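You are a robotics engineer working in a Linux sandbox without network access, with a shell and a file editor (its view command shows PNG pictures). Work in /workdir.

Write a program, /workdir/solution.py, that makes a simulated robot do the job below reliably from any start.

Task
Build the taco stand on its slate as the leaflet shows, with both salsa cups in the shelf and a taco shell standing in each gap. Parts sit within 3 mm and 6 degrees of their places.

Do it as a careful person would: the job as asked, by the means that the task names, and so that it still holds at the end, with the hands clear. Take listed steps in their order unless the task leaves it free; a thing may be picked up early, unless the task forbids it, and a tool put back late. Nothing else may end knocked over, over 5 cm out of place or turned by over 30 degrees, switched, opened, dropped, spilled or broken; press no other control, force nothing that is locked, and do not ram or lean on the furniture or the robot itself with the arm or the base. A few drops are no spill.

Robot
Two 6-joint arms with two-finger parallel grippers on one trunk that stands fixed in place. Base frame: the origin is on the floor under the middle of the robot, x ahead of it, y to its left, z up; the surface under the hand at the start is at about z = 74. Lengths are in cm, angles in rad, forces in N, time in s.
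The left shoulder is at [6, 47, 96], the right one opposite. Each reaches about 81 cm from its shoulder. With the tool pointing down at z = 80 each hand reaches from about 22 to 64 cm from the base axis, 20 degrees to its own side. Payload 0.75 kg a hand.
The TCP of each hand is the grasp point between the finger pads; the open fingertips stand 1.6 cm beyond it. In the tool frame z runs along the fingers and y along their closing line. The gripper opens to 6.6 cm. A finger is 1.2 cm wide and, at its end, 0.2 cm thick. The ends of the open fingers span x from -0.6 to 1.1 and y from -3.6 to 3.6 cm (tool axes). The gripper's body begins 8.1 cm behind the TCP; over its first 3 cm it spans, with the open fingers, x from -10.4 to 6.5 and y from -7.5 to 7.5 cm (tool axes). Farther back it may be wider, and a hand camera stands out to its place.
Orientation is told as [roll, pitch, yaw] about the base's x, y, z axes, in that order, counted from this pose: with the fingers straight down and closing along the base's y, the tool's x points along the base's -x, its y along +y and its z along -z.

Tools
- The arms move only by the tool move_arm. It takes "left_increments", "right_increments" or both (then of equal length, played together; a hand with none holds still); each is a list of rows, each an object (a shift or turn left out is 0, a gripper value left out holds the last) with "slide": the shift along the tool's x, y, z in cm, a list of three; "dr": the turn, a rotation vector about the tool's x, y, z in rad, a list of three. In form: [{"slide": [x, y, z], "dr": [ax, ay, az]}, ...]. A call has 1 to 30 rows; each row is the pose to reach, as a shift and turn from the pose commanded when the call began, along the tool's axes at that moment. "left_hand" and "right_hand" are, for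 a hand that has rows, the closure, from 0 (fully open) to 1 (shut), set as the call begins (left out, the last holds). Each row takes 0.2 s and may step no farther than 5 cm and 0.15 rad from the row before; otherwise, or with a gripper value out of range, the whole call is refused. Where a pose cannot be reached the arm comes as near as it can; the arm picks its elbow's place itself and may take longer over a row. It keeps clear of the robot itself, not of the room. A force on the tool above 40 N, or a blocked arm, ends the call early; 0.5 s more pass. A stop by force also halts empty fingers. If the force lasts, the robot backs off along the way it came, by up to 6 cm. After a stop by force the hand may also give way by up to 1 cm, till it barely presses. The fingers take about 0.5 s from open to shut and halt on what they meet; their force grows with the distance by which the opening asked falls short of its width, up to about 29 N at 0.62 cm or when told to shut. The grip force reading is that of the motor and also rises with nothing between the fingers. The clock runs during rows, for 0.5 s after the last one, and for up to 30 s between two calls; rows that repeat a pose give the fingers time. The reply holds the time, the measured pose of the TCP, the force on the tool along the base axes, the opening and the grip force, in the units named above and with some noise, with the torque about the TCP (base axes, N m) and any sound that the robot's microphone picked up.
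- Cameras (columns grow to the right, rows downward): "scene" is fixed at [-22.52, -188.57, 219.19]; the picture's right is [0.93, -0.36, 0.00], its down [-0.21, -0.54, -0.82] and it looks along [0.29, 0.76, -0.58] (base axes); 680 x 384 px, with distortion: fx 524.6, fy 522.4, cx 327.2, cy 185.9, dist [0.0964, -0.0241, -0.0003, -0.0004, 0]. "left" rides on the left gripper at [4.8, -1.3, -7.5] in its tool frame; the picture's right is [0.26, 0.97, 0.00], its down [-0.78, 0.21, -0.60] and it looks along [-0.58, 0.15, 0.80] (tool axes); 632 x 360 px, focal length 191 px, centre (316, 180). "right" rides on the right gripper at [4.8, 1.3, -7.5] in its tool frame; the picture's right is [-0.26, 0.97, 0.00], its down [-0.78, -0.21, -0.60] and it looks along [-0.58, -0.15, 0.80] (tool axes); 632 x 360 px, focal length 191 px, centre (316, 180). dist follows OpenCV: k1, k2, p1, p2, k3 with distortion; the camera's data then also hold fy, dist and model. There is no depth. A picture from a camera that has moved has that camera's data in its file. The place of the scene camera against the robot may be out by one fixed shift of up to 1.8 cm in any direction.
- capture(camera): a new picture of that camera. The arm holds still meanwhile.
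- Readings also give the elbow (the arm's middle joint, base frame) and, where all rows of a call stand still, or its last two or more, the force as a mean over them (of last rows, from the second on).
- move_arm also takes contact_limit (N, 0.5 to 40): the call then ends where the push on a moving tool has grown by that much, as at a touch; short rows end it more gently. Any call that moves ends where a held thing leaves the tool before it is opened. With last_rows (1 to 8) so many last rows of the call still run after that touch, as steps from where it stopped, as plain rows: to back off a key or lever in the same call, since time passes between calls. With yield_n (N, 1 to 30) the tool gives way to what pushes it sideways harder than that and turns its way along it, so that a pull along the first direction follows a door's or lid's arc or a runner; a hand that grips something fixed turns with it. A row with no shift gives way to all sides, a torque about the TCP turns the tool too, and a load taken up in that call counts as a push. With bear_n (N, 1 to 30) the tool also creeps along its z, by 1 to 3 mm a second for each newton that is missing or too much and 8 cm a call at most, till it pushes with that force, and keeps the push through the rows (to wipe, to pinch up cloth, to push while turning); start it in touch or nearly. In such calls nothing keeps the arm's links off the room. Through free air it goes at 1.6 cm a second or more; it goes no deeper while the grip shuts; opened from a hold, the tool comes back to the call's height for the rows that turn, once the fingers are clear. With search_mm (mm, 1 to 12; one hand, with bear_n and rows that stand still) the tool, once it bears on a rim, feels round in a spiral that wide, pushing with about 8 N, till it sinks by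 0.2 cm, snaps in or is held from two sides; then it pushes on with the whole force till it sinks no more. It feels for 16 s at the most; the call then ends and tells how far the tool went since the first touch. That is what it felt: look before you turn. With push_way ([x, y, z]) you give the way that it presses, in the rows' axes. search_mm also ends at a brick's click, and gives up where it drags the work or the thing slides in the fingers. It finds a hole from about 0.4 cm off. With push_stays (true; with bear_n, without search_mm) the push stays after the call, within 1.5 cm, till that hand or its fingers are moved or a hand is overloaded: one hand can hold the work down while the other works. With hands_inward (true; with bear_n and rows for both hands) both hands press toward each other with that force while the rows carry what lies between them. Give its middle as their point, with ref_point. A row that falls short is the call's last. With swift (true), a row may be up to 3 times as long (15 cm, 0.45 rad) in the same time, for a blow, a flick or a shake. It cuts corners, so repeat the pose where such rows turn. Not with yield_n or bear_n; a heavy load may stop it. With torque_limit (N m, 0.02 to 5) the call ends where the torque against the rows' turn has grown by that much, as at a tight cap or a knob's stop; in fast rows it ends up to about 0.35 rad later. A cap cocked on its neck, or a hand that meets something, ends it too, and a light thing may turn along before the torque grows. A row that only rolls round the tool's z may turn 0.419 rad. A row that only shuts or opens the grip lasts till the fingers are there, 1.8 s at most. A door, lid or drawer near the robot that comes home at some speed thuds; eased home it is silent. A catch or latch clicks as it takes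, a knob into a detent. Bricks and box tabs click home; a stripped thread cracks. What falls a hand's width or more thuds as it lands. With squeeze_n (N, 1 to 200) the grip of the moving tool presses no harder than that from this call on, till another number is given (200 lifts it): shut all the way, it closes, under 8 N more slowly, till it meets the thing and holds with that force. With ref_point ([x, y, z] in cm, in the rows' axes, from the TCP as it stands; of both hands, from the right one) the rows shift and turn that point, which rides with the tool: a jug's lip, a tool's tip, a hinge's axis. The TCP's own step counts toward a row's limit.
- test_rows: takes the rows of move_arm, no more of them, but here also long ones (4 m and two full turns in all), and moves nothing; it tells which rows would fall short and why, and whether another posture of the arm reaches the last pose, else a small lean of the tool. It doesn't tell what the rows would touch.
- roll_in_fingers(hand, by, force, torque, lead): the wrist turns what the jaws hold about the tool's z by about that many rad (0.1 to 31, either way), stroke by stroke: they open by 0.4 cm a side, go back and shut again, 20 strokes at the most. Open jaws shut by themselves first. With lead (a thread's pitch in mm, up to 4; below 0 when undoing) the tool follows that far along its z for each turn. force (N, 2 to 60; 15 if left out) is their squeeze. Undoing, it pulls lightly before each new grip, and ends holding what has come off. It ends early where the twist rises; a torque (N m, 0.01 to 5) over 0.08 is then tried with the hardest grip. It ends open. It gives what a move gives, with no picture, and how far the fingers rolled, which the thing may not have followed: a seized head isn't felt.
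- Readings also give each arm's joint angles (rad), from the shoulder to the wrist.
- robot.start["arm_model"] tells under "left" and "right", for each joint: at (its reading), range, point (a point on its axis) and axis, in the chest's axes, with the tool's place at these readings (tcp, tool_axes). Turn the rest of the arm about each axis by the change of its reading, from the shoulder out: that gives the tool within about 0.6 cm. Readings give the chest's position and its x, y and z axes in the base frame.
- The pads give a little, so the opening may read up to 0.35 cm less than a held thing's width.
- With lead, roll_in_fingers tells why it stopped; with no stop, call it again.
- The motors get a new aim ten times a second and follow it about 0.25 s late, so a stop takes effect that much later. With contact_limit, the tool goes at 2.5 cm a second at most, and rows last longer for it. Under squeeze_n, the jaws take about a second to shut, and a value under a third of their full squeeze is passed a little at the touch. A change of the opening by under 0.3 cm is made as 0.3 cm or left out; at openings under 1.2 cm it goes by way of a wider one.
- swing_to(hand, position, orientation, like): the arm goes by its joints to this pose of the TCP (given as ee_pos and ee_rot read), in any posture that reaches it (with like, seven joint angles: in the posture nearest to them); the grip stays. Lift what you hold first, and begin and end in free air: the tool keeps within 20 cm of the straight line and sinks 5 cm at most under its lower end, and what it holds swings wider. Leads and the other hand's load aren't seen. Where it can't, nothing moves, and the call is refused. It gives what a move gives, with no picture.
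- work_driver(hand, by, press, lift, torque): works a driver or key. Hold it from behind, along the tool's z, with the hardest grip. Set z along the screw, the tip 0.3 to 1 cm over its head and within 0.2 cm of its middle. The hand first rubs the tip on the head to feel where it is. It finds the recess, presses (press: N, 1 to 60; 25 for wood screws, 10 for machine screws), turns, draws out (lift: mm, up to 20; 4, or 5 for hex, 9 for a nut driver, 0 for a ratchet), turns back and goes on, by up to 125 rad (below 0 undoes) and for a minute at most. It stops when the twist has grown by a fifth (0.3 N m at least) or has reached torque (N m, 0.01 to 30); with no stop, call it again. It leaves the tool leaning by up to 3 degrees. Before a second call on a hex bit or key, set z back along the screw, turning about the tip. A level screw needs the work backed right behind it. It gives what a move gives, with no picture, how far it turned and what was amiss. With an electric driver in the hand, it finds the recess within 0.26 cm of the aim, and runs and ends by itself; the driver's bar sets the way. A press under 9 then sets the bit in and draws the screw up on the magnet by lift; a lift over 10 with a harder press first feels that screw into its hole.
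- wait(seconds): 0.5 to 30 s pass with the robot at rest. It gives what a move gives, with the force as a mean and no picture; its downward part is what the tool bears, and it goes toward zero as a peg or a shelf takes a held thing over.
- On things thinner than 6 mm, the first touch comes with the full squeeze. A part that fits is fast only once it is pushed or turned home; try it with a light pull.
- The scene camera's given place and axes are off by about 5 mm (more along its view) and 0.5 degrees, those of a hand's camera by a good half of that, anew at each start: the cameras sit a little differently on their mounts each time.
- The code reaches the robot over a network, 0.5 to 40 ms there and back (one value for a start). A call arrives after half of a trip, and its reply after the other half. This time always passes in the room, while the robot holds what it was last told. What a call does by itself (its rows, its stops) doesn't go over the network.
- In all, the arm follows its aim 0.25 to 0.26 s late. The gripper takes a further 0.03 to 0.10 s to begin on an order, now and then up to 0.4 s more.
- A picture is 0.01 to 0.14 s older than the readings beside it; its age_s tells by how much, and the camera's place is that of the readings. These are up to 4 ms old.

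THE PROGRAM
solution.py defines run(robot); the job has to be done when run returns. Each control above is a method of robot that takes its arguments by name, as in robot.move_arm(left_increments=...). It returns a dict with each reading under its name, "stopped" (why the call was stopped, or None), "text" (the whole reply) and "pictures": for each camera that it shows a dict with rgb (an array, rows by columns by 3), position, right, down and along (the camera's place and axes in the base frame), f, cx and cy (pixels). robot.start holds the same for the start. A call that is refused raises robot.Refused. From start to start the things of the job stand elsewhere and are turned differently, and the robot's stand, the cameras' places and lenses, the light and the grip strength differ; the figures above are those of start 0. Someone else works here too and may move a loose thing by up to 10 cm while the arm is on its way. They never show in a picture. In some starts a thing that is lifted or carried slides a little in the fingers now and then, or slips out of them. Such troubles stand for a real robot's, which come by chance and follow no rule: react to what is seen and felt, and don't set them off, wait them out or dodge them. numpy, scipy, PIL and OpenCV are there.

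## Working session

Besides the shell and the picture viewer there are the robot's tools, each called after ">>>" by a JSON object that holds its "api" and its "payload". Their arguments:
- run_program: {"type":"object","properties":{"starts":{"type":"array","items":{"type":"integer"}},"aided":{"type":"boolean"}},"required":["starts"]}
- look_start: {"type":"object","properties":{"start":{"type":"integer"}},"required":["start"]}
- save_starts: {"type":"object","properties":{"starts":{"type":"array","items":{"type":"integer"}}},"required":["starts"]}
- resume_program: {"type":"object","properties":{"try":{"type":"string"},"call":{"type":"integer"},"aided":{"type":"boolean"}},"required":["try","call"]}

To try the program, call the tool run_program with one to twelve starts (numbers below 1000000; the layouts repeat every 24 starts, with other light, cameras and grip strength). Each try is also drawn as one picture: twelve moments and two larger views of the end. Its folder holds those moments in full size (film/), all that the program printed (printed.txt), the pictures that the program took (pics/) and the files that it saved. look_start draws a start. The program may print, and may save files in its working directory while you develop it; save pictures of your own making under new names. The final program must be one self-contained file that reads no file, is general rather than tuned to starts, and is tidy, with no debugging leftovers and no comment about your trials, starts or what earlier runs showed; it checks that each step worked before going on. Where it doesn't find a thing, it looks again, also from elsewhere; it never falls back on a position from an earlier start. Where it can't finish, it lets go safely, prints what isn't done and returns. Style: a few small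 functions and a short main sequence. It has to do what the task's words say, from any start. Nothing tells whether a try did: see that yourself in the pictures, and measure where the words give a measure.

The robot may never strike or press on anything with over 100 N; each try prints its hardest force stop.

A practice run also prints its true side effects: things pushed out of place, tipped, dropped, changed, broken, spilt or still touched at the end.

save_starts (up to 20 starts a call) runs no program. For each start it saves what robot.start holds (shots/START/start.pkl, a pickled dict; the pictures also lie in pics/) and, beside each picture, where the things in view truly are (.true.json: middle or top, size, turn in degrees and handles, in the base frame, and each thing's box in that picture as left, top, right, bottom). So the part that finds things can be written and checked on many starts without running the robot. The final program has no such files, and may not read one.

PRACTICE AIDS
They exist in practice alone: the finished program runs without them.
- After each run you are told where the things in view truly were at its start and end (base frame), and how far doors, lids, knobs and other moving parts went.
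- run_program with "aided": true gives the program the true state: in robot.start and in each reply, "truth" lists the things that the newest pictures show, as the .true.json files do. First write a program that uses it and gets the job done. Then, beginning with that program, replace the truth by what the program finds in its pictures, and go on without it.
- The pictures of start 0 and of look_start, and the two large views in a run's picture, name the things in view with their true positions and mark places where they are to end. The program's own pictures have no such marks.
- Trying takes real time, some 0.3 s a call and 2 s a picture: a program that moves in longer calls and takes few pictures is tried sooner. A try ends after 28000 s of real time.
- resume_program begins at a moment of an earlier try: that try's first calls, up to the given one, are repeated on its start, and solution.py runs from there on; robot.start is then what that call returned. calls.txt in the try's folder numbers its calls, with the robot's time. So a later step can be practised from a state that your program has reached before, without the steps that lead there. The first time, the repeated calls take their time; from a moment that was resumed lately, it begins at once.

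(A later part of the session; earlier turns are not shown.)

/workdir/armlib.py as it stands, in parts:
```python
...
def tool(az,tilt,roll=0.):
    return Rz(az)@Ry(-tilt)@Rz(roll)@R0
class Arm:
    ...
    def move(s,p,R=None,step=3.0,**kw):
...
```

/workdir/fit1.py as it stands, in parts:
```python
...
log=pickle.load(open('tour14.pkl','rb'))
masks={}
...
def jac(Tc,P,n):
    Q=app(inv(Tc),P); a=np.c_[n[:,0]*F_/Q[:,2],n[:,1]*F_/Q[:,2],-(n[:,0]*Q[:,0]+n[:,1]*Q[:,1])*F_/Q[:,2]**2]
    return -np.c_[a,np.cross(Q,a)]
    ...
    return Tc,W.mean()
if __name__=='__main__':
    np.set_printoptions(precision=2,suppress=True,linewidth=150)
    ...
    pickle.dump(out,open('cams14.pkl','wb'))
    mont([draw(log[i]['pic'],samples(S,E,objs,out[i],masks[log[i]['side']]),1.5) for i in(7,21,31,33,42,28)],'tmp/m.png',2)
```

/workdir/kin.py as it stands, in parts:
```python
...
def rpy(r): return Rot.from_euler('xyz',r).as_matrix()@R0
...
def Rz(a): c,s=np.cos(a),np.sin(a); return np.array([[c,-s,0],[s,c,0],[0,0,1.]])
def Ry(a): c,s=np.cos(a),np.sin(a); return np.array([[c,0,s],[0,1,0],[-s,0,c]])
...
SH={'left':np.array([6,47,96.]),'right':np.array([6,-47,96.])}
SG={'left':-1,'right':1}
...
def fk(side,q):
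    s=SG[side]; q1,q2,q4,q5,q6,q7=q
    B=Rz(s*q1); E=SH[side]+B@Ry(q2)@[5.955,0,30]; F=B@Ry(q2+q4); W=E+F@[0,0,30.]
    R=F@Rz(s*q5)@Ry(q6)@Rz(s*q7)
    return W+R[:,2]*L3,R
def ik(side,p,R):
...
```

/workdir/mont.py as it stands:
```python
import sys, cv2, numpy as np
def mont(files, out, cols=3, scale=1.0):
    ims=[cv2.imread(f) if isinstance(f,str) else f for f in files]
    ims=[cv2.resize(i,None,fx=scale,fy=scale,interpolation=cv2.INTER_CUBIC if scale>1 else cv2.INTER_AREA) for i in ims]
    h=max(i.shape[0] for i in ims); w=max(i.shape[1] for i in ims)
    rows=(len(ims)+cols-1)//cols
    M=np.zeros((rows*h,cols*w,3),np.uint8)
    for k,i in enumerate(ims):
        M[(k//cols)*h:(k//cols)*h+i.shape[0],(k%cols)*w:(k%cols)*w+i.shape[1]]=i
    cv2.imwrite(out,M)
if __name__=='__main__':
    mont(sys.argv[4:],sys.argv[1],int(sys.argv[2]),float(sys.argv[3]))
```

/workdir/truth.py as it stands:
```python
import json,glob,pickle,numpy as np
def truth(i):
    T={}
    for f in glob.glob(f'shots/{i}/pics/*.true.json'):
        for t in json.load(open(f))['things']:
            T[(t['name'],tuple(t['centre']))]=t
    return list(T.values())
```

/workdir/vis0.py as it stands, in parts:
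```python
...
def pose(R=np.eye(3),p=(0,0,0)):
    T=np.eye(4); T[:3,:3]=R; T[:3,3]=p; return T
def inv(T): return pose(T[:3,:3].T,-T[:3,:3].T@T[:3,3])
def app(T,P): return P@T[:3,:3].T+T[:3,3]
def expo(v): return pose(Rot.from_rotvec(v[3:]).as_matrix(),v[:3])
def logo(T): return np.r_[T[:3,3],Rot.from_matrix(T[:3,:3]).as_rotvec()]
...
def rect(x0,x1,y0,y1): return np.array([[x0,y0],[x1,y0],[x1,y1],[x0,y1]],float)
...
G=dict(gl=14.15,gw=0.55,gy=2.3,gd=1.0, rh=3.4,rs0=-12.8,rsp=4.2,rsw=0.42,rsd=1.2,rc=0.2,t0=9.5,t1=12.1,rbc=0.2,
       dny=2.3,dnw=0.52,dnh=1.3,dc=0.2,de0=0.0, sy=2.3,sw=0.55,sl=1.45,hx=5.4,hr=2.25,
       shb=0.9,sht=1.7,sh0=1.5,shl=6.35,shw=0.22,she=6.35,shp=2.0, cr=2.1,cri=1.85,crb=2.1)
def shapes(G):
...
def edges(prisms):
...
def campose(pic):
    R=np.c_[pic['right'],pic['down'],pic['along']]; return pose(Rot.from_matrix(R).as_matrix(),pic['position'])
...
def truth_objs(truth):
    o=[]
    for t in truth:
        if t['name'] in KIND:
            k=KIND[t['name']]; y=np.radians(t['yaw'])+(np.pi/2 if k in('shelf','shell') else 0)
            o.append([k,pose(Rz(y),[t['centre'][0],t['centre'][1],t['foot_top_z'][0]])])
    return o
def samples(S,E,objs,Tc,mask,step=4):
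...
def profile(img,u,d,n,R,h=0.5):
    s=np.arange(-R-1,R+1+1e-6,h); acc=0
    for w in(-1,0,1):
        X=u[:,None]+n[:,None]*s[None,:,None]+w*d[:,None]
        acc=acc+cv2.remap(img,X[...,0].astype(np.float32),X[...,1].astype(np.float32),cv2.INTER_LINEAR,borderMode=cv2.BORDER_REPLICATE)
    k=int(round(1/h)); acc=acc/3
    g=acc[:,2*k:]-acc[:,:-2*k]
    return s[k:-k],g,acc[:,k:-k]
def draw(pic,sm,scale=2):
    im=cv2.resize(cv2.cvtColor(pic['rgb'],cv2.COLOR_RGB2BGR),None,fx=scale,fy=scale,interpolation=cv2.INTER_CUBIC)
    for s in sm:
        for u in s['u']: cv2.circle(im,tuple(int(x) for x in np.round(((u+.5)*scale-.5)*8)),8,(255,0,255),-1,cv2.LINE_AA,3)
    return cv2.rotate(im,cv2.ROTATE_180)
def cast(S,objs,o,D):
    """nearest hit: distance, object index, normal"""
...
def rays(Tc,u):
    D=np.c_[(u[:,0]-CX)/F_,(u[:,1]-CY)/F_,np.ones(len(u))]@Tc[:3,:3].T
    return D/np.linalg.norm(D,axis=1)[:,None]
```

```bash
cd /workdir; python3 -c "
import pickle
seen={}
for f in ['tour14.pkl','runs/004_start1/log.pkl']:
  for l in pickle.load(open(f,'rb')):
    for t in l['truth']: seen[(f,t['name'])]=t
for k,t in seen.items(): print(t)
"
cat > fit2.py <<'E'
from vis0 import *
from mont import mont
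import truth as tr, sys
np.set_printoptions(precision=2,suppress=True,linewidth=170)
import vis0
from fit1 import log,masks,jac
COL={'slate':(-.39,-1.2,-.06,.15),'rail':(-.17,-.85,.22,-.3),'divider':(-.5,-1.,-.55,-.32),'shelf':(-.92,-1.5,.88,.03),'shell':(-.3,-.68,.2,-.55),'cup':(.1,-.3,-.04,.08),'rack':(-.7,-1.2,.17,-.25),'drack':(-.7,-1.2,.17,-.25),'rest':(-.4,-1.,.17,-.25)}
G.update(kx=7.0,kw=0.45,dkx=3.9,dkw=0.45,dkl=9.2,dkh=4.4,ry=1.1,rw=0.5)
def shapes2(G):
    S=shapes(G); g=type('g',(),G); I=np.eye(4)
    S['rack']=[([rect(-9,9,-3.7,3.7)],0,.6,I),([rect(s*g.kx-g.kw,s*g.kx+g.kw,-3.7,3.7) for s in(-1,)],.6,1.7,I),([rect(g.kx-g.kw,g.kx+g.kw,-3.7,3.7)],.6,1.7,I)]
    S['drack']=[([rect(-g.dkh,g.dkh,-g.dkl,g.dkl)],0,.6,I)]+[([rect(s*g.dkx-g.dkw,s*g.dkx+g.dkw,-g.dkl,g.dkl)],.6,1.7,I) for s in(-1,1)]
    S['rest']=[([rect(s*g.ry-g.rw,s*g.ry+g.rw,-3.6,3.6)],0,1.2,I) for s in(-1,1)]
    return S
objs=truth_objs(tr.truth(14))
def meanpose(k,z=74):
    Ts=[T for kk,T in objs if kk==k]; p=np.mean([T[:3,3] for T in Ts],0); p[2]=z; return pose(Ts[0][:3,:3],p)
objs+=[['rack',meanpose('rail')],['drack',meanpose('divider')],['rest',meanpose('shelf')]]
WH=np.array([[0,1,0],[1,-1,0],[0,-1,1.]])*np.array([1,2.5,2.5])[:,None]
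def predict(S,objs,Tc,u):
    D=rays(Tc,u); t,w,N=cast(S,objs,Tc[:3,3],D); P=Tc[:3,3]+D*np.where(w<0,0,t)[:,None]
    C=np.array([COL[k] for k,_ in objs]+[(0,0,0,0)])[w]
    lum=C[:,1]+(C[:,0]-C[:,1])*np.clip(N[:,2],0,1)
    for j,(k,T) in enumerate(objs):
        m=w==j
        if k=='slate':
            L=app(inv(T),P[m]); lum[m]=np.where((np.abs(L[:,0])<15)&(np.abs(L[:,1])<5)&(L[:,2]<1.59),-1.6,lum[m])
        if k=='cup':
            L=app(inv(T),P[m]); lum[m]=np.where((np.hypot(L[:,0],L[:,1])<1.95)&(L[:,2]<4.99),-.4,lum[m])
    return np.c_[lum,2.5*C[:,2],2.5*C[:,3]]
def response(l,S,E,objs,Tc,R,step=4):
    img=l['pic']['rgb'].astype(np.float32); mask=masks[l['side']]
    sm=samples(S,E,objs,Tc,mask,step); cat=lambda k:np.concatenate([s[k] for s in sm])
    u,d,n,P=cat('u'),cat('d'),cat('n'),cat('P'); J=np.concatenate([np.full(len(s['u']),s['j']) for s in sm]); ei,t=cat('ei'),cat('t')
    c=predict(S,objs,Tc,np.r_[u+n*.9,u-n*.9]); e=c[:len(u)]-c[len(u):]; m=np.linalg.norm(e,axis=1); ok=m>0.15
    u,d,n,P,J,ei,t,e,m=[a[ok] for a in(u,d,n,P,J,ei,t,e,m)]
    s,g,c=profile(img,u,d,n,R); loc=cv2.blur(c,(13,1))+6
    g=(g/loc)@WH.T; a=(g*(e/m[:,None])[:,None]).sum(2).clip(0); cos2=a**2/((g**2).sum(2)+1e-4)
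    r=a/(a+0.25*m[:,None])*cos2**2
    return dict(s=s,r=r,a=a,u=u,n=n,P=P,j=J,ei=ei,t=t)
def peaks(o,pred,sig):
    s=o['s']; a=o['a']; w=o['r']*np.exp(-.5*((s[None]-pred[:,None])/sig)**2)
    pk=np.zeros_like(a,bool); pk[:,1:-1]=(a[:,1:-1]>=a[:,:-2])&(a[:,1:-1]>a[:,2:])
    w=w*pk; k=w.argmax(1).clip(1,len(s)-2); i=np.arange(len(k))
    off=0.5*(a[i,k-1]-a[i,k+1])/(a[i,k-1]-2*a[i,k]+a[i,k+1]-1e-9)
    return s[k]+0.5*off.clip(-.5,.5),w[i,k]
def fitcam(l,S,E,objs,Tc):
    for R,sig in[(24,None),(10,None),(6,2.5),(4,1.5),(3,1)]:
        o=response(l,S,E,objs,Tc,R); J=jac(Tc,o['P'],o['n']); s=o['s']
        if sig is None:
            rng=np.random.default_rng(0); mb=cv2.GaussianBlur(o['r'].astype(np.float32),(0,0),sigmaX=R/6,sigmaY=0.01); mu=np.zeros(6); sd=np.array([.5,.5,.5,.035,.035,.035])*R/24; C=np.diag(sd**2)
            for it in range(8):
                X=rng.multivariate_normal(mu,C,1500); idx=np.clip(np.round((X@J.T+R)*2).astype(int),0,len(s)-1)
                sc=mb[np.arange(len(J))[None],idx].mean(1); b=X[np.argsort(-sc)[:60]]; mu=b.mean(0); C=np.cov(b.T)*1.5
            Tc=Tc@expo(mu); continue
        x=np.zeros(6)
        for it in range(5):
            d,W=peaks(o,J@x,sig)
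            x=np.linalg.solve(J.T@(J*W[:,None])+np.diag([1,1,1,100,100,100]),J.T@(W*d))
        Tc=Tc@expo(x)
    return Tc,W.mean()
if __name__=='__main__':
    S=shapes2(G); E={k:edges(v) for k,v in S.items()}
    cams={}
    for i,l in enumerate(log):
        if i<6: continue
        T0=campose(l['pic'])
        if l['side']=='left':
            Tt=pose(rpy(l['read'][l['side']+'_ee_rot']),l['read'][l['side']+'_ee_pos']); T0=pose(p=(.5,.6,0))@Tt@pose(Rz(-.065))@inv(Tt)@T0
        cams[i],q=fitcam(l,S,E,objs,T0); print(i,round(q,2),end='; ')
    keys=list(G); ids=list(cams); nc=len(ids); no=len(objs); NV=6*nc+3*no+len(keys)
    O0=[T.copy() for k,T in objs]; G0=dict(G)
    for it,sig in enumerate([3,3,2.5,2,2,1.5,1.5,1,1,1]):
        S=shapes2(G); E={k:edges(v) for k,v in S.items()}
        dE=[]
        for k in keys:
            E2={kk:edges(v) for kk,v in shapes2({**G,k:G[k]+1e-4}).items()}; dE.append({kk:(E2[kk][:,:2]-E[kk][:,:2])/1e-4 for kk in E})
        H=np.zeros((NV,NV)); b=np.zeros(NV); qs=[]
        for c,i in enumerate(ids):
            Tc=cams[i]; o=response(log[i],S,E,objs,Tc,int(3*sig)+1,3); d,W=peaks(o,0*o['t'],sig*1.5); qs.append(W.mean())
            J=np.zeros((len(d),NV)); Jc=jac(Tc,o['P'],o['n']); J[:,6*c:6*c+6]=Jc; a=-Jc[:,:3]@Tc[:3,:3].T
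            for j,(k,T) in enumerate(objs):
                m=o['j']==j
                if not m.any(): continue
                J[m,6*nc+3*j:6*nc+3*j+3]=np.c_[a[m,:2],np.cross(o['P'][m]-T[:3,3],a[m])[:,2]]
                for q in range(len(keys)):
                    de=dE[q][k][o['ei'][m]]; t=o['t'][m,None]; J[m,6*nc+3*no+q]=(((de[:,0]*(1-t)+de[:,1]*t)@T[:3,:3].T)*a[m]).sum(1)
            H+=J.T@(J*W[:,None]); b+=J.T@(W*d)
        pw=np.r_[np.tile([1,1,1,100,100,100],nc),np.tile([300,300,1e4],no),np.full(len(keys),3.)]
        pr=np.r_[np.zeros(6*nc),np.concatenate([[*(O0[j]-objs[j][1])[:2,3],logo(O0[j]@inv(objs[j][1]))[5]] for j in range(no)]),np.zeros(len(keys))]
        C=np.linalg.inv(H+np.diag(pw)); x=C@(b+pw*pr)*(1.5 if it<7 else 1)
        for c,i in enumerate(ids): cams[i]=cams[i]@expo(x[6*c:6*c+6])
        for j in range(no):
            v=x[6*nc+3*j:6*nc+3*j+3]; T=objs[j][1]; objs[j][1]=pose(Rz(v[2])@T[:3,:3],T[:3,3]+[v[0],v[1],0])
        for q,k in enumerate(keys): G[k]+=x[6*nc+3*no+q]
        print(it,np.mean(qs))
    print(' '.join('%s=%.3f(%.2f)'%(k,G[k],np.sqrt(C[6*nc+3*no+q,6*nc+3*no+q])) for q,k in enumerate(keys)))
    print(np.array(qs))
    pickle.dump((cams,objs,G),open('ba14.pkl','wb'))
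    S=shapes2(G); E={k:edges(v) for k,v in S.items()}
    def dr(i,x,y): return draw(log[i]['pic'],samples(S,E,objs,cams[i],masks[log[i]['side']]),2.4)[int(y*2.4):int((y+190)*2.4),int(x*2.4):int((x+400)*2.4)]
    mont([dr(11,150,170),dr(21,110,170),dr(32,230,170),dr(33,150,170),dr(42,200,170),dr(39,150,170)],'tmp/m.png',2)
E
sed -i 's/^if __name__==.__main__.:/if __name__=="__main__":/' fit1.py; time python3 fit2.py
```

```text
{'name': 'slate base', 'centre': [50.4, -8.7, 74.8], 'size': [32.0, 17.0, 1.6], 'yaw': -94.0, 'tilt': 0, 'foot_top_z': [74.0, 75.6]}
{'name': 'slotted rail', 'centre': [32.3, -10.4, 76.7], 'size': [28.0, 0.8, 4.2], 'yaw': -79.0, 'tilt': 0, 'foot_top_z': [74.6, 78.8]}
{'name': 'green divider', 'centre': [48.5, 15.5, 78.0], 'size': [11.2, 0.6, 6.8], 'yaw': 5.0, 'tilt': 0, 'foot_top_z': [74.6, 81.4]}
{'name': 'red cup shelf', 'centre': [26.9, 17.8, 75.6], 'size': [5.6, 16.0, 0.8], 'yaw': -13.0, 'tilt': 0, 'foot_top_z': [75.2, 76.0]}
{'name': 'salsa cup', 'centre': [24.1, -34.7, 76.5], 'size': [4.2, 4.2, 5.0], 'yaw': 154.0, 'tilt': 0, 'foot_top_z': [74.0, 79.0]}
{'name': 'taco shell', 'centre': [37.3, -52.5, 77.1], 'size': [3.4, 12.7, 6.2], 'yaw': 56.0, 'tilt': 0, 'foot_top_z': [74.0, 80.1]}
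{'name': 'leaflet', 'centre': [73.5, -3.1, 87.3], 'size': [42.0, 19.3, 26.5], 'yaw': -85.0, 'tilt': 0, 'foot_top_z': [74.0, 100.5]}
{'name': 'rail rack', 'centre': [30.2, -10.8, 74.8], 'size': [7.4, 18.0, 1.7], 'yaw': 11.0, 'tilt': 0, 'foot_top_z': [74.0, 75.7]}
{'name': 'shelf rest', 'centre': [26.9, 17.8, 74.6], 'size': [3.2, 7.2, 1.2], 'yaw': -103.0, 'tilt': 0, 'foot_top_z': [74.0, 75.2]}
{'name': 'divider rack', 'centre': [47.9, 23.1, 74.8], 'size': [18.4, 10.0, 1.7], 'yaw': -85.0, 'tilt': 0, 'foot_top_z': [74.0, 75.7]}
{'name': 'slate base', 'centre': [50.6, 7.6, 74.8], 'size': [32.0, 17.0, 1.6], 'yaw': -87.0, 'tilt': 0, 'foot_top_z': [74.0, 75.6]}
{'name': 'slotted rail', 'centre': [32.5, 3.4, 76.7], 'size': [28.0, 0.8, 4.2], 'yaw': -93.0, 'tilt': 0, 'foot_top_z': [74.6, 78.8]}
{'name': 'green divider', 'centre': [58.3, 29.6, 78.0], 'size': [11.2, 0.6, 6.8], 'yaw': 3.0, 'tilt': 0, 'foot_top_z': [74.6, 81.4]}
{'name': 'red cup shelf', 'centre': [34.2, 30.7, 75.6], 'size': [5.6, 16.0, 0.8], 'yaw': -17.0, 'tilt': 0, 'foot_top_z': [75.2, 76.0]}
{'name': 'salsa cup', 'centre': [38.2, -29.2, 76.5], 'size': [4.2, 4.2, 5.0], 'yaw': 167.0, 'tilt': 0, 'foot_top_z': [74.0, 79.0]}
{'name': 'taco shell', 'centre': [66.8, -39.6, 77.1], 'size': [3.4, 12.7, 6.2], 'yaw': 174.0, 'tilt': 0, 'foot_top_z': [74.0, 80.1]}
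{'name': 'rail rack', 'centre': [30.5, 3.5, 74.8], 'size': [7.4, 18.0, 1.7], 'yaw': -3.0, 'tilt': 0, 'foot_top_z': [74.0, 75.7]}
{'name': 'leaflet', 'centre': [83.4, 16.9, 87.3], 'size': [42.0, 19.3, 26.5], 'yaw': -98.0, 'tilt': 0, 'foot_top_z': [74.0, 100.5]}
{'name': 'divider rack', 'centre': [57.9, 37.2, 74.8], 'size': [18.4, 10.0, 1.7], 'yaw': -87.0, 'tilt': 0, 'foot_top_z': [74.0, 75.7]}
{'name': 'shelf rest', 'centre': [34.2, 30.7, 74.6], 'size': [3.2, 7.2, 1.2], 'yaw': -107.0, 'tilt': 0, 'foot_top_z': [74.0, 75.2]}
15
6 0.31; 7 0.44; 8 0.31; 9 0.49; 10 0.35; 11 0.29; 12 0.42; 13 0.33; 14 0.33; 15 0.37; 16 0.33; 17 0.3; 18 0.34; 19 0.29; 20 0.35; 21 0.3; 22 0.35; 23 0.32; 24 0.4; 25 0.37; 26 0.33; 27 0.38; 28 0.3; 29 0.32; 30 0.36; 31 0.4; 32 0.33; 33 0.34; 34 0.34; 35 0.32; 36 0.32; 37 0.33; 38 0.28; 39 0.32; 40 0.32; 41 0.29; 42 0.3; 43 0.25; 44 0.41; 45 0.36; 46 0.33; 47 0.32; 48 0.31; 0 0.45946508705476485
1 0.47755128463022856
2 0.4733748944166789
3 0.46856445463866775
4 0.4696552853023881
5 0.46097708831361695
6 0.4618513271188917
7 0.4440187630830124
8 0.44508349092985355
9 0.44663655209363246
gl=14.119(0.01) gw=0.445(0.00) gy=2.213(0.00) gd=1.000(0.58) rh=3.376(0.00) rs0=-12.785(0.01) rsp=4.527(0.00) rsw=0.374(0.00) rsd=1.257(0.01) rc=0.064(0.00) t0=9.663(0.01) t1=11.966(0.01) rbc=0.164(0.01) dny=2.207(0.01) dnw=0.477(0.01) dnh=1.350(0.02) dc=0.283(0.03) de0=1.311(0.02) sy=2.233(0.01) sw=0.447(0.00) sl=1.284(0.01) hx=5.351(0.00) hr=2.107(0.00) shb=0.932(0.01) sht=1.729(0.00) sh0=1.292(0.04) shl=6.403(0.01) shw=0.181(0.00) she=6.414(0.01) shp=1.764(0.01) cr=2.089(0.01) cri=1.901(0.01) crb=2.100(0.58) kx=7.516(0.01) kw=0.492(0.01) dkx=4.104(0.01) dkw=0.506(0.01) dkl=9.222(0.01) dkh=4.964(0.01) ry=1.007(0.01) rw=0.589(0.01)
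[0.49 0.63 0.37 0.63 0.55 0.38 0.6  0.45 0.42 0.48 0.42 0.37 0.43 0.38 0.46 0.4  0.47 0.41 0.47 0.44 0.39 0.43 0.39 0.42 0.42 0.48 0.41 0.49 0.48 0.43 0.42 0.46 0.42
 0.42 0.44 0.39 0.39 0.33 0.51 0.53 0.45 0.42 0.43]
real	0m39.740s
user	1m15.394s
sys	0m0.327s
```

View /workdir/tmp/m.png

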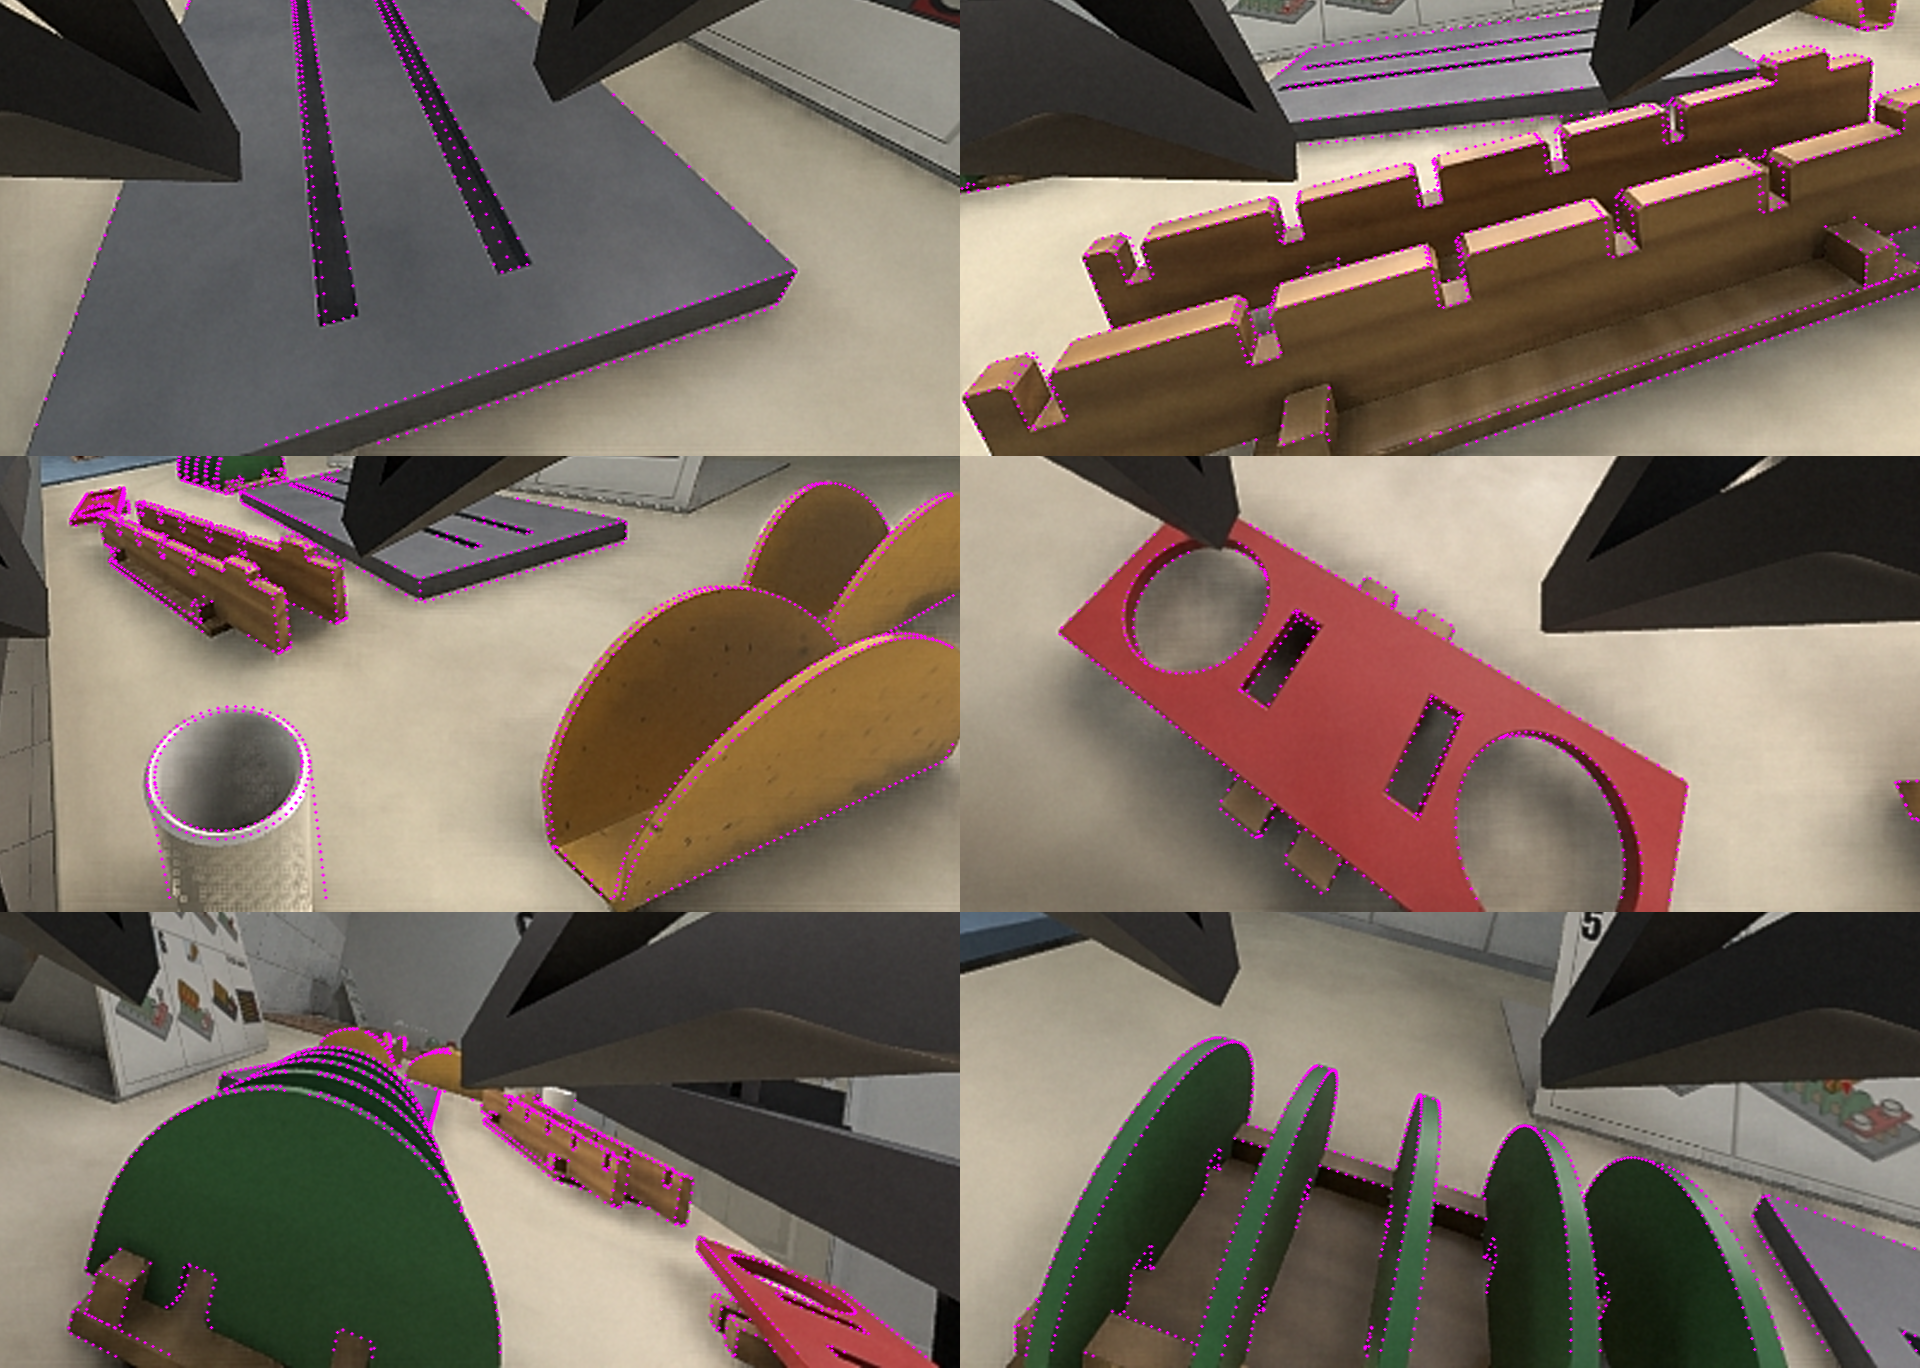

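```bash
cd /workdir; cat > errm.py <<'E'
from vis0 import *
np.set_printoptions(precision=2,suppress=True,linewidth=170)
log=pickle.load(open('tour14.pkl','rb')); cams,objs,G=pickle.load(open('ba14.pkl','rb'))
def frames(side,q):
    s=SG[side]; q1,q2,q4,q5,q6,q7=q
    B=Rz(s*q1); E=SH[side]+B@Ry(q2)@[5.955,0,30]; F=B@Ry(q2+q4); W=E+F@[0,0,30.]
    F5=F@Rz(s*q5); R=F5@Ry(q6)@Rz(s*q7)
    return np.array([SH[side],SH[side],E,W,W,W]),np.array([[0,0,s],B[:,1],B[:,1],s*F[:,2],F5[:,1],s*R[:,2]]),W+R[:,2]*L3,R
def grav(side,q):
    P,A,p,R=frames(side,q)
    ms=[(1,(P[1]+P[2])/2,.8),(2,(P[2]+P[3])/2,.75),(5,P[3]+R@[-.6,0,8],.85)]
    return np.array([sum(m*9.81*np.cross(c-P[j],[0,0,-1])@A[j]/100 for k,c,m in ms if k>=j) for j in range(6)])
if __name__=='__main__':
  for side in('right','left'):
    rows=[];Y=[];info=[]
    for i,Tc in cams.items():
        l=log[i]
        if l['side']!=side: continue
        q=np.array(l['read'][side+'_joint angles'])[[0,1,3,4,5,6]]; P,A,p,R=frames(side,q)
        T0=campose(l['pic']); D=Tc@inv(T0); y=np.r_[app(D,p)-p,logo(D)[3:]*20]
        J=np.r_[np.cross(A,p-P).T,A.T*20]; g=grav(side,q)
        qc=ik(side,*l['cmd']); 
        if abs(qc[3]-q[3])>2: qc[3]-=np.pi*np.sign(qc[3]-q[3]); qc[4]*=-1; qc[5]-=np.pi*np.sign(qc[5]-q[5])
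        M=np.zeros((6,6)); M[:3,:3]=T0[:3,:3]; M[3:,3:]=T0[:3,:3]*20; M[:3,3:]=np.cross(T0[:3,:3].T,p-T0[:3,3]).T
        rows.append((J,J*g,J*np.tanh(g/.05),M,np.eye(6)*[1,1,1,20,20,20],J*np.clip((qc-q)/.01,-1,1))); Y.append(y); info.append((i,np.degrees(np.linalg.solve(J,y)),g,np.degrees(qc-q)))
    Y=np.concatenate(Y)
    for name,use in[('off',[0,3]),('off+sag',[0,1,3]),('off+sag+lash',[0,1,2,3]),('+base',[0,1,2,3,4]),('+dir',[0,1,2,3,5])]:
        X=np.concatenate([np.concatenate([r[u] for u in use],1) for r in rows])
        sd=np.concatenate([[[.04]*6,[.02]*6,[.01]*6,[.2]*3+[.005]*3,[.3]*3+[.005]*3,[.01]*6][u] for u in use])
        x=np.linalg.solve(X.T@X/.1**2+np.diag(sd**-2.),X.T@Y/.1**2); r=(Y-X@x).reshape(-1,6)
        print(side,name,'rms pos',r[:,:3].std(0),'rot deg',np.degrees(r[:,3:].std(0)/20))
        if len(use)>=4:
            for k,u in enumerate(use): print('    ',u,np.degrees(x[6*k:6*k+6]) if u not in(3,4) else np.r_[x[6*k:6*k+3],np.degrees(x[6*k+3:6*k+6])])
    for a in info[::2]: print(*a)
E
python3 errm.py
```

```text
right off rms pos [0.09 0.06 0.13] rot deg [0.24 0.29 0.1 ]
right off+sag rms pos [0.09 0.06 0.13] rot deg [0.24 0.3  0.09]
right off+sag+lash rms pos [0.09 0.06 0.13] rot deg [0.22 0.3  0.1 ]
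     0 [-0.33 -0.11  0.63  0.52 -0.85 -0.77]
     1 [ 0.    0.   -0.06 -0.69 -0.16  0.01]
     2 [ 0.   -0.01  0.04  0.18 -0.01  0.03]
     3 [-0.1   0.36  0.2  -0.45 -0.29 -0.21]
right +base rms pos [0.07 0.05 0.11] rot deg [0.13 0.3  0.07]
     0 [-0.27  0.25  0.55  0.82 -0.83 -0.72]
     1 [ 0.   -0.02 -0.09 -0.42 -0.47  0.  ]
     2 [0.   0.02 0.03 0.05 0.07 0.01]
     3 [-0.05  0.32  0.25 -0.24 -0.05 -0.05]
     4 [ 0.04 -0.18  0.16 -0.34 -0.5   0.  ]
right +dir rms pos [0.08 0.06 0.13] rot deg [0.2  0.3  0.09]
     0 [-0.32 -0.19  0.86  0.52 -0.93 -0.75]
     1 [ 0.    0.02 -0.12 -0.73 -0.12  0.  ]
     2 [ 0.   -0.01  0.05  0.15 -0.01  0.01]
     3 [-0.1   0.34  0.21 -0.42 -0.28 -0.21]
     5 [ 0.04 -0.05 -0.1  -0.01 -0.15  0.06]
6 [-0.33  0.04  0.12 -0.27 -1.27 -0.32] [ 0.    7.82  3.61  0.02  0.24 -0.  ] [-0.07  0.04  0.73  0.04 -0.81 -0.07]
8 [-0.27  0.   -0.55 -0.01 -0.53  0.23] [ 0.    7.3   3.3  -0.29  0.06  0.  ] [-0.31 -0.38  0.32  0.22 -0.22 -0.1 ]
10 [-0.86 -0.06 -0.34  0.88 -0.27 -1.56] [0.   7.53 3.21 0.08 0.15 0.  ] [-0.19  0.53  0.96 -0.2  -1.05 -0.02]
12 [-0.78 -0.38 -0.01  1.7  -0.45 -2.35] [ 0.    6.41  2.65  0.2  -0.15  0.  ] [ 0.23  0.66  0.88 -1.27 -0.37  1.21]
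14 [-0.46 -0.14  0.47 -0.08 -0.16 -0.7 ] [ 0.    5.11  2.91  0.29 -0.07 -0.  ] [ 0.19 -1.24  0.44  0.23 -0.56  0.34]
16 [-0.65 -0.04  0.2  -0.32 -0.77 -0.38] [0.   5.52 2.74 0.02 0.05 0.  ] [ 0.16  0.6   0.67 -0.17 -0.44  0.33]
18 [-0.58 -0.01  0.23 -0.37 -0.63 -0.34] [0.   6.23 2.91 0.03 0.05 0.  ] [-0.34  0.87  0.3   0.52 -0.45 -0.52]
20 [-0.55  0.07  0.37 -0.32 -0.79 -0.44] [0.   7.11 3.12 0.04 0.04 0.  ] [-0.11  0.57  0.65  0.52 -0.56 -0.29]
22 [-0.49  0.09  0.42 -0.22 -0.74 -0.56] [ 0.    8.03  3.34  0.04  0.03 -0.  ] [-0.23  0.43  0.5   0.57 -0.61 -0.29]
24 [ 0.17 -0.86  0.17  0.09 -0.98  0.59] [ 0.    4.6   2.13 -0.26 -0.29 -0.  ] [-0.14  1.33  0.12  0.38 -0.24 -0.6 ]
26 [-0.64  0.67 -1.47  0.37  0.31 -0.84] [0.   7.98 3.41 0.   0.05 0.  ] [-0.08  0.54  0.56 -0.52 -0.72  0.49]
28 [-0.15 -0.24 -0.4   0.71 -0.45  0.15] [ 0.    7.33  3.01 -0.39 -0.19 -0.  ] [-0.14  0.6   0.08 -0.53 -0.11 -0.02]
30 [-1.01 -0.06  0.27 -0.47 -0.97 -0.4 ] [0.   3.25 2.26 0.01 0.05 0.  ] [-0.15  0.82  0.48 -0.52 -0.53  0.25]
32 [-0.27 -1.44  0.26  0.17 -0.11  0.63] [ 0.    1.98  1.79 -0.25 -0.38 -0.  ] [-0.91  4.16  1.08  1.11 -4.6  -3.03]
left off rms pos [0.1  0.11 0.05] rot deg [0.1  0.19 0.06]
left off+sag rms pos [0.1  0.1  0.06] rot deg [0.11 0.19 0.07]
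left off+sag+lash rms pos [0.1  0.1  0.06] rot deg [0.1  0.19 0.07]
     0 [-1.05 -0.2   0.41  2.31  0.55  0.99]
     1 [ 0.    0.02 -0.13 -0.27 -0.08  0.  ]
     2 [ 0.   -0.01  0.03  0.02  0.04  0.  ]
     3 [ 0.6   0.2   0.28 -0.16  0.06 -0.11]
left +base rms pos [0.06 0.07 0.06] rot deg [0.07 0.15 0.08]
     0 [-0.77 -0.    0.22  2.36  0.5   1.31]
     1 [ 0.    0.02 -0.16 -0.35 -0.19  0.01]
     2 [ 0.   -0.    0.01 -0.   -0.01  0.03]
     3 [ 0.48  0.08  0.37 -0.15  0.16 -0.01]
     4 [ 0.09  0.39  0.16  0.09  0.01 -0.09]
left +dir rms pos [0.1  0.08 0.07] rot deg [0.09 0.18 0.07]
     0 [-1.07 -0.22  0.3   2.33  0.65  0.99]
     1 [ 0.    0.02 -0.1  -0.3  -0.22  0.  ]
     2 [ 0.   -0.01  0.02 -0.03  0.01  0.01]
     3 [ 0.6   0.2   0.27 -0.15  0.05 -0.12]
     5 [0.2  0.03 0.04 0.15 0.19 0.05]
33 [-1.92 -0.59  1.23  2.1  -0.08  0.36] [0.   5.64 2.66 0.03 0.04 0.  ] [-0.04  1.26  0.13 -0.17 -0.21  0.19]
35 [-2.01 -0.97  1.4   1.08 -0.05  1.67] [ 0.    4.4   2.18  0.2  -0.21  0.  ] [-0.16  1.37  0.15  0.15 -0.76 -0.46]
37 [-1.55  0.43 -0.46  2.23  0.31  0.64] [ 0.    5.63  2.76 -0.02  0.05 -0.  ] [-0.12  1.62  0.05  0.11 -0.26  0.11]
39 [-2.43 -0.51  0.72  1.48 -0.61  0.91] [ 0.    5.43  2.91  0.22 -0.04  0.  ] [ 0.09 -0.28  0.51 -1.38 -0.21  0.87]
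41 [-1.06  1.05 -2.06  1.74  1.31  2.22] [ 0.    6.07  2.66 -0.34 -0.23 -0.  ] [ 0.11  0.8  -0.14 -0.88 -0.81  0.4 ]
43 [-1.72  0.69 -1.79  0.46  0.95  2.89] [ 0.    5.07  2.13 -0.24 -0.43 -0.  ] [-0.18  0.97 -0.09 -0.62 -0.79  0.04]
45 [-1.49 -1.71  3.26  1.95 -1.04  1.69] [0.   9.46 3.8  0.37 0.16 0.  ] [ 0.16  0.87  0.51 -0.18 -0.53  0.02]
47 [-1.15 -1.41  2.33  1.97 -0.16  1.82] [ 0.    7.7   3.03  0.4  -0.2   0.  ] [-0.17  0.95  0.54  0.2  -0.93  0.04]
```

```bash
cd /workdir; cat > tour.py <<'E'
def run(robot):
    t0=time.time(); print('wall',t0)
    A={s:Arm(robot,s) for s in('left','right')}
    log=[]; pics=[]
    def both(qs,**kw):
        a={}
        for s,q in qs.items():
            p,R=fk(s,q); x=A[s]
            a[s+'_increments']=[{'slide':list(x.R.T@(p-x.p)),'dr':list(Rot.from_matrix(x.R.T@R).as_rotvec())}]; x.p,x.R=p,R
        r=robot.move_arm(**a,**kw)
        for s,q in qs.items(): log.append((s,q.copy(),ik(s,np.array(r[s+'_ee_pos']),rpy(r[s+'_ee_rot'])),r[s+'_wrist_force'],r['time_s']))
        return r
    A['left'].move([45,14,92],tool(-0.1,0.5)); A['right'].move([45,-14,92],tool(0.1,0.5))
    q0={s:ik(s,a.p,a.R) for s,a in A.items()}
    seq=[0,1,1.1,1.2,1.2,1.0,.8,.6,.4,.2,0,-.2,-.4,-.5,-.6,-.6,-.3,0,.3,.6,.9,1,0]
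    amp=np.radians([.4,1.5,1,1.5,1,1.2])
    for v in seq: both({s:q0[s]+amp*v*np.array([1,-1,1,1,1,1]) for s in A})
    r=robot.wait(seconds=3); print(r['text'])
    A['left'].move([45,25,95],tool(0,-.5)); A['right'].move([45,-25,95],tool(0,-.5))
    for c in(0,.25,.5,.7,.9,1):
        r=robot.move_arm(left_increments=[{}],right_increments=[{}],left_hand=c,right_hand=c)
        print(c,r['left_gripper_width'],r['right_gripper_width'],r['left_gripper_force'],r['time_s'])
        for s in A: pics.append(dict(side=s,w=r[s+'_gripper_width'],pic=robot.capture(camera=s)['pictures'][s]))
    pickle.dump((log,pics),open('log.pkl','wb'))
    print('wall',time.time(),time.time()-t0)
E
cat kin.py armlib.py tour.py > solution.py
```

```text
(no output)
```

>>> {"api": "run_program", "payload": {"starts": [22,10,21]}}

```text
start 22: the program ran to its end; ended at 38 s after 46 calls; force stops 0; side effects: none; picture: runs/006_start22/film.png
truly, at the start (base frame, cm): slate base middle [56.4, 0.6, 74.8], turned -98.0 degrees; slotted rail middle [34.0, -0.9, 76.7], turned -80.0 degrees; slotted rail middle [38.2, -0.1, 76.7], turned -80.0 degrees; green divider middle [60.1, 41.9, 78.0], turned 17.0 degrees; green divider middle [61.2, 38.3, 78.0], turned 17.0 degrees; green divider middle [62.4, 34.7, 78.0], turned 17.0 degrees; green divider middle [63.5, 31.1, 78.0], turned 17.0 degrees; green divider middle [64.6, 27.4, 78.0], turned 17.0 degrees; red cup shelf middle [46.7, 33.6, 75.6], turned 4.0 degrees; salsa cup middle [42.5, -24.4, 76.5], turned -24.0 degrees; salsa cup middle [48.9, -20.8, 76.5], turned 90.0 degrees; taco shell middle [60.6, -33.9, 77.1], turned -86.0 degrees; taco shell middle [63.2, -27.4, 77.1], turned -87.0 degrees; taco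 shell middle [45.6, -39.9, 77.1], turned -131.0 degrees; taco shell middle [61.6, -48.9, 77.1], turned 18.0 degrees; rail rack middle [36.1, -0.5, 74.8], turned 10.0 degrees
truly, at the end (base frame, cm): slate base middle [56.4, 0.6, 74.8], turned -98.0 degrees; slotted rail middle [34.0, -0.9, 76.7], turned -80.0 degrees; slotted rail middle [38.2, -0.1, 76.7], turned -80.0 degrees; green divider middle [60.1, 41.9, 78.0], turned 17.0 degrees; green divider middle [61.2, 38.3, 78.0], turned 17.0 degrees; green divider middle [62.4, 34.7, 78.0], turned 17.0 degrees; green divider middle [63.5, 31.1, 78.0], turned 17.0 degrees; green divider middle [64.6, 27.4, 78.0], turned 17.0 degrees; red cup shelf middle [46.7, 33.6, 75.6], turned 4.0 degrees; salsa cup middle [42.5, -24.4, 76.5], turned -24.0 degrees; salsa cup middle [48.9, -20.8, 76.5], turned 90.0 degrees; taco shell middle [60.6, -33.9, 77.1], turned -86.0 degrees; taco shell middle [63.2, -27.4, 77.1], turned -87.0 degrees; taco shell middle [45.6, -39.9, 77.1], turned -131.0 degrees; taco shell middle [61.6, -48.9, 77.1], turned 18.0 degrees; shelf rest middle [46.7, 33.6, 74.6], turned -86.0 degrees
wall 1798307741.2888482
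time_s: 28.0
left_ee_pos: [44.79, 14.43, 91.18]
left_ee_rot: [0.037, -0.487, -0.112]
left_wrist_force: [-3.1, 3.1, 0.3]
left_mean force: [-2.89, 2.8, 0.09]
left_ft_torque: [0.06, 0.08, 0.05]
left_gripper_width: 6.6
left_gripper_force: 0.1
left_joint angles: [0.831, 0.377, 0.0, 1.639, -0.473, 0.829, 0.998]
left_elbow: [17.2, 34.81, 121.71]
right_ee_pos: [44.62, -14.0, 91.65]
right_ee_rot: [-0.002, -0.487, 0.096]
right_wrist_force: [-1.0, -0.9, -0.4]
right_mean force: [-1.41, -1.13, -0.37]
right_ft_torque: [-0.04, 0.06, -0.05]
right_gripper_width: 6.6
right_gripper_force: 0.0
right_joint angles: [0.831, 0.365, 0.0, 1.639, -0.449, 0.817, 0.993]
right_elbow: [16.99, -35.0, 121.87]
chest position: [0.0, -0.01, 96.02]
chest axes: [[1.0, 0.0, 0.0], [0.0, 1.0, 0.0], [0.0, 0.0, 1.0]]
0 6.6 6.6 0.1 33.3
0.25 5.0 5.0 0.2 34.2
0.5 3.28 3.28 0.1 35.1
0.7 2.0 2.0 0.0 36.1
0.9 0.6 0.6 0.0 37.0
1 0.0 0.0 22.4 38.1
wall 1798307793.9667213 52.677873373031616

start 10: the program ran to its end; ended at 35 s after 46 calls; force stops 0; side effects: none; picture: runs/006_start10/film.png
truly, at the start (base frame, cm): slate base middle [47.0, 4.0, 74.8], turned -87.0 degrees; slotted rail middle [27.0, 2.5, 76.7], turned -104.0 degrees; slotted rail middle [31.1, 1.5, 76.7], turned -104.0 degrees; green divider middle [47.7, 45.3, 78.0], turned 9.0 degrees; green divider middle [48.3, 41.5, 78.0], turned 9.0 degrees; green divider middle [48.8, 37.8, 78.0], turned 9.0 degrees; green divider middle [49.4, 34.0, 78.0], turned 9.0 degrees; green divider middle [50.0, 30.3, 78.0], turned 9.0 degrees; red cup shelf middle [37.3, 30.9, 75.6], turned 5.0 degrees; salsa cup middle [38.8, -38.7, 76.5], turned -51.0 degrees; salsa cup middle [36.2, -29.2, 76.5], turned 109.0 degrees;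 taco shell middle [40.0, -17.4, 77.1], turned -102.0 degrees; taco shell middle [55.6, -23.6, 77.1], turned -95.0 degrees; taco shell middle [46.9, -30.0, 77.1], turned -90.0 degrees; taco shell middle [61.2, -35.0, 77.1], turned -46.0 degrees; rail rack middle [29.1, 2.0, 74.8], turned -14.0 degrees
truly, at the end (base frame, cm): slate base middle [47.0, 4.0, 74.8], turned -87.0 degrees; slotted rail middle [27.0, 2.5, 76.7], turned -104.0 degrees; slotted rail middle [31.1, 1.5, 76.7], turned -104.0 degrees; green divider middle [47.7, 45.3, 78.0], turned 9.0 degrees; green divider middle [48.3, 41.5, 78.0], turned 9.0 degrees; green divider middle [48.8, 37.8, 78.0], turned 9.0 degrees; green divider middle [49.4, 34.0, 78.0], turned 9.0 degrees; green divider middle [50.0, 30.3, 78.0], turned 9.0 degrees; red cup shelf middle [37.3, 30.9, 75.6], turned 5.0 degrees; salsa cup middle [38.8, -38.7, 76.5], turned -51.0 degrees; salsa cup middle [36.2, -29.2, 76.5], turned 109.0 degrees; taco shell middle [40.0, -17.4, 77.1], turned -102.0 degrees; taco shell middle [55.6, -23.6, 77.1], turned -95.0 degrees; taco shell middle [46.9, -30.0, 77.1], turned -90.0 degrees; taco shell middle [61.2, -35.0, 77.1], turned -46.0 degrees; shelf rest middle [37.3, 30.9, 74.6], turned -85.0 degrees
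wall 1798307742.6387696
time_s: 24.4
left_ee_pos: [44.73, 14.06, 91.88]
left_ee_rot: [0.0, -0.49, -0.098]
left_wrist_force: [-0.5, 0.9, -0.4]
left_mean force: [-1.62, 1.41, -0.07]
left_ft_torque: [0.08, 0.06, 0.08]
left_gripper_width: 6.6
left_gripper_force: 0.1
left_joint angles: [0.829, 0.361, 0.0, 1.637, -0.445, 0.817, 0.986]
left_elbow: [16.9, 35.09, 122.01]
right_ee_pos: [44.82, -13.9, 92.01]
right_ee_rot: [0.0, -0.494, 0.096]
right_wrist_force: [-1.8, -2.8, 0.2]
right_mean force: [-2.3, -2.13, 0.0]
right_ft_torque: [-0.03, 0.09, -0.08]
right_gripper_width: 6.6
right_gripper_force: 0.1
right_joint angles: [0.831, 0.363, 0.0, 1.632, -0.449, 0.819, 0.99]
right_elbow: [16.91, -35.0, 121.91]
chest position: [0.0, 0.0, 95.99]
chest axes: [[1.0, 0.0, 0.0], [0.0, 1.0, 0.0], [0.0, 0.0, 1.0]]
0 6.6 6.6 0.1 29.8
0.25 5.0 5.0 0.1 30.8
0.5 3.3 3.3 0.0 31.8
0.7 2.01 2.01 0.1 32.8
0.9 0.61 0.61 0.0 33.8
1 0.0 0.0 26.1 34.8
wall 1798307793.214131 50.57536196708679

start 21: the program ran to its end; ended at 35 s after 46 calls; force stops 0; side effects: none; picture: runs/006_start21/film.png
truly, at the start (base frame, cm): slate base middle [46.5, 3.8, 74.8], turned 84.0 degrees; slotted rail middle [25.4, 7.1, 76.7], turned -94.0 degrees; slotted rail middle [29.6, 6.7, 76.7], turned -94.0 degrees; green divider middle [50.1, 42.7, 78.0], turned -7.0 degrees; green divider middle [49.7, 38.9, 78.0], turned -7.0 degrees; green divider middle [49.2, 35.1, 78.0], turned -7.0 degrees; green divider middle [48.7, 31.3, 78.0], turned -7.0 degrees; green divider middle [48.3, 27.6, 78.0], turned -7.0 degrees; red cup shelf middle [35.4, 36.0, 75.6], turned 20.0 degrees; salsa cup middle [25.7, -15.7, 76.5], turned 138.0 degrees; salsa cup middle [24.4, -23.0, 76.5], turned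 7.0 degrees; taco shell middle [43.2, -22.8, 77.1], turned 130.0 degrees; taco shell middle [46.2, -43.7, 77.1], turned 138.0 degrees; taco shell middle [67.0, -26.8, 77.1], turned 58.0 degrees; taco shell middle [27.9, -36.2, 77.1], turned -107.0 degrees; rail rack middle [27.5, 6.9, 74.8], turned -4.0 degrees
truly, at the end (base frame, cm): slate base middle [46.5, 3.8, 74.8], turned 84.0 degrees; slotted rail middle [25.4, 7.1, 76.7], turned -94.0 degrees; slotted rail middle [29.6, 6.7, 76.7], turned -94.0 degrees; green divider middle [50.1, 42.7, 78.0], turned -7.0 degrees; green divider middle [49.7, 38.9, 78.0], turned -7.0 degrees; green divider middle [49.2, 35.1, 78.0], turned -7.0 degrees; green divider middle [48.7, 31.3, 78.0], turned -7.0 degrees; green divider middle [48.3, 27.6, 78.0], turned -7.0 degrees; red cup shelf middle [35.4, 36.0, 75.6], turned 20.0 degrees; salsa cup middle [25.7, -15.7, 76.5], turned 138.0 degrees; salsa cup middle [24.4, -23.0, 76.5], turned 7.0 degrees; taco shell middle [43.2, -22.8, 77.1], turned 130.0 degrees; taco shell middle [46.2, -43.7, 77.1], turned 138.0 degrees; taco shell middle [67.0, -26.8, 77.1], turned 58.0 degrees; taco shell middle [27.9, -36.2, 77.1], turned -107.0 degrees; divider rack middle [49.2, 35.1, 74.8], turned -97.0 degrees
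wall 1798307742.5337625
time_s: 24.5
left_ee_pos: [44.77, 14.13, 91.73]
left_ee_rot: [0.004, -0.489, -0.098]
left_wrist_force: [-1.6, 1.1, 0.3]
left_mean force: [-2.04, 2.02, -0.34]
left_ft_torque: [0.08, 0.07, 0.08]
left_gripper_width: 6.59
left_gripper_force: 0.1
left_joint angles: [0.827, 0.363, 0.0, 1.639, -0.449, 0.815, 0.986]
left_elbow: [17.01, 35.01, 121.9]
right_ee_pos: [44.76, -14.07, 91.8]
right_ee_rot: [0.0, -0.489, 0.093]
right_wrist_force: [-1.8, -2.1, -0.3]
right_mean force: [-2.36, -2.71, -0.92]
right_ft_torque: [0.0, 0.07, -0.04]
right_gripper_width: 6.59
right_gripper_force: 0.1
right_joint angles: [0.829, 0.365, 0.0, 1.635, -0.445, 0.819, 0.99]
right_elbow: [17.02, -35.0, 121.89]
chest position: [0.01, 0.01, 95.99]
chest axes: [[1.0, 0.0, 0.0], [0.0, 1.0, 0.0], [0.0, 0.0, 1.0]]
0 6.59 6.59 0.1 29.9
0.25 5.0 5.0 0.0 30.8
0.5 3.29 3.29 0.0 31.7
0.7 2.0 2.0 0.1 32.6
0.9 0.59 0.59 0.1 33.6
1 0.0 0.0 25.6 34.5
wall 1798307794.116771 51.583008766174316
```

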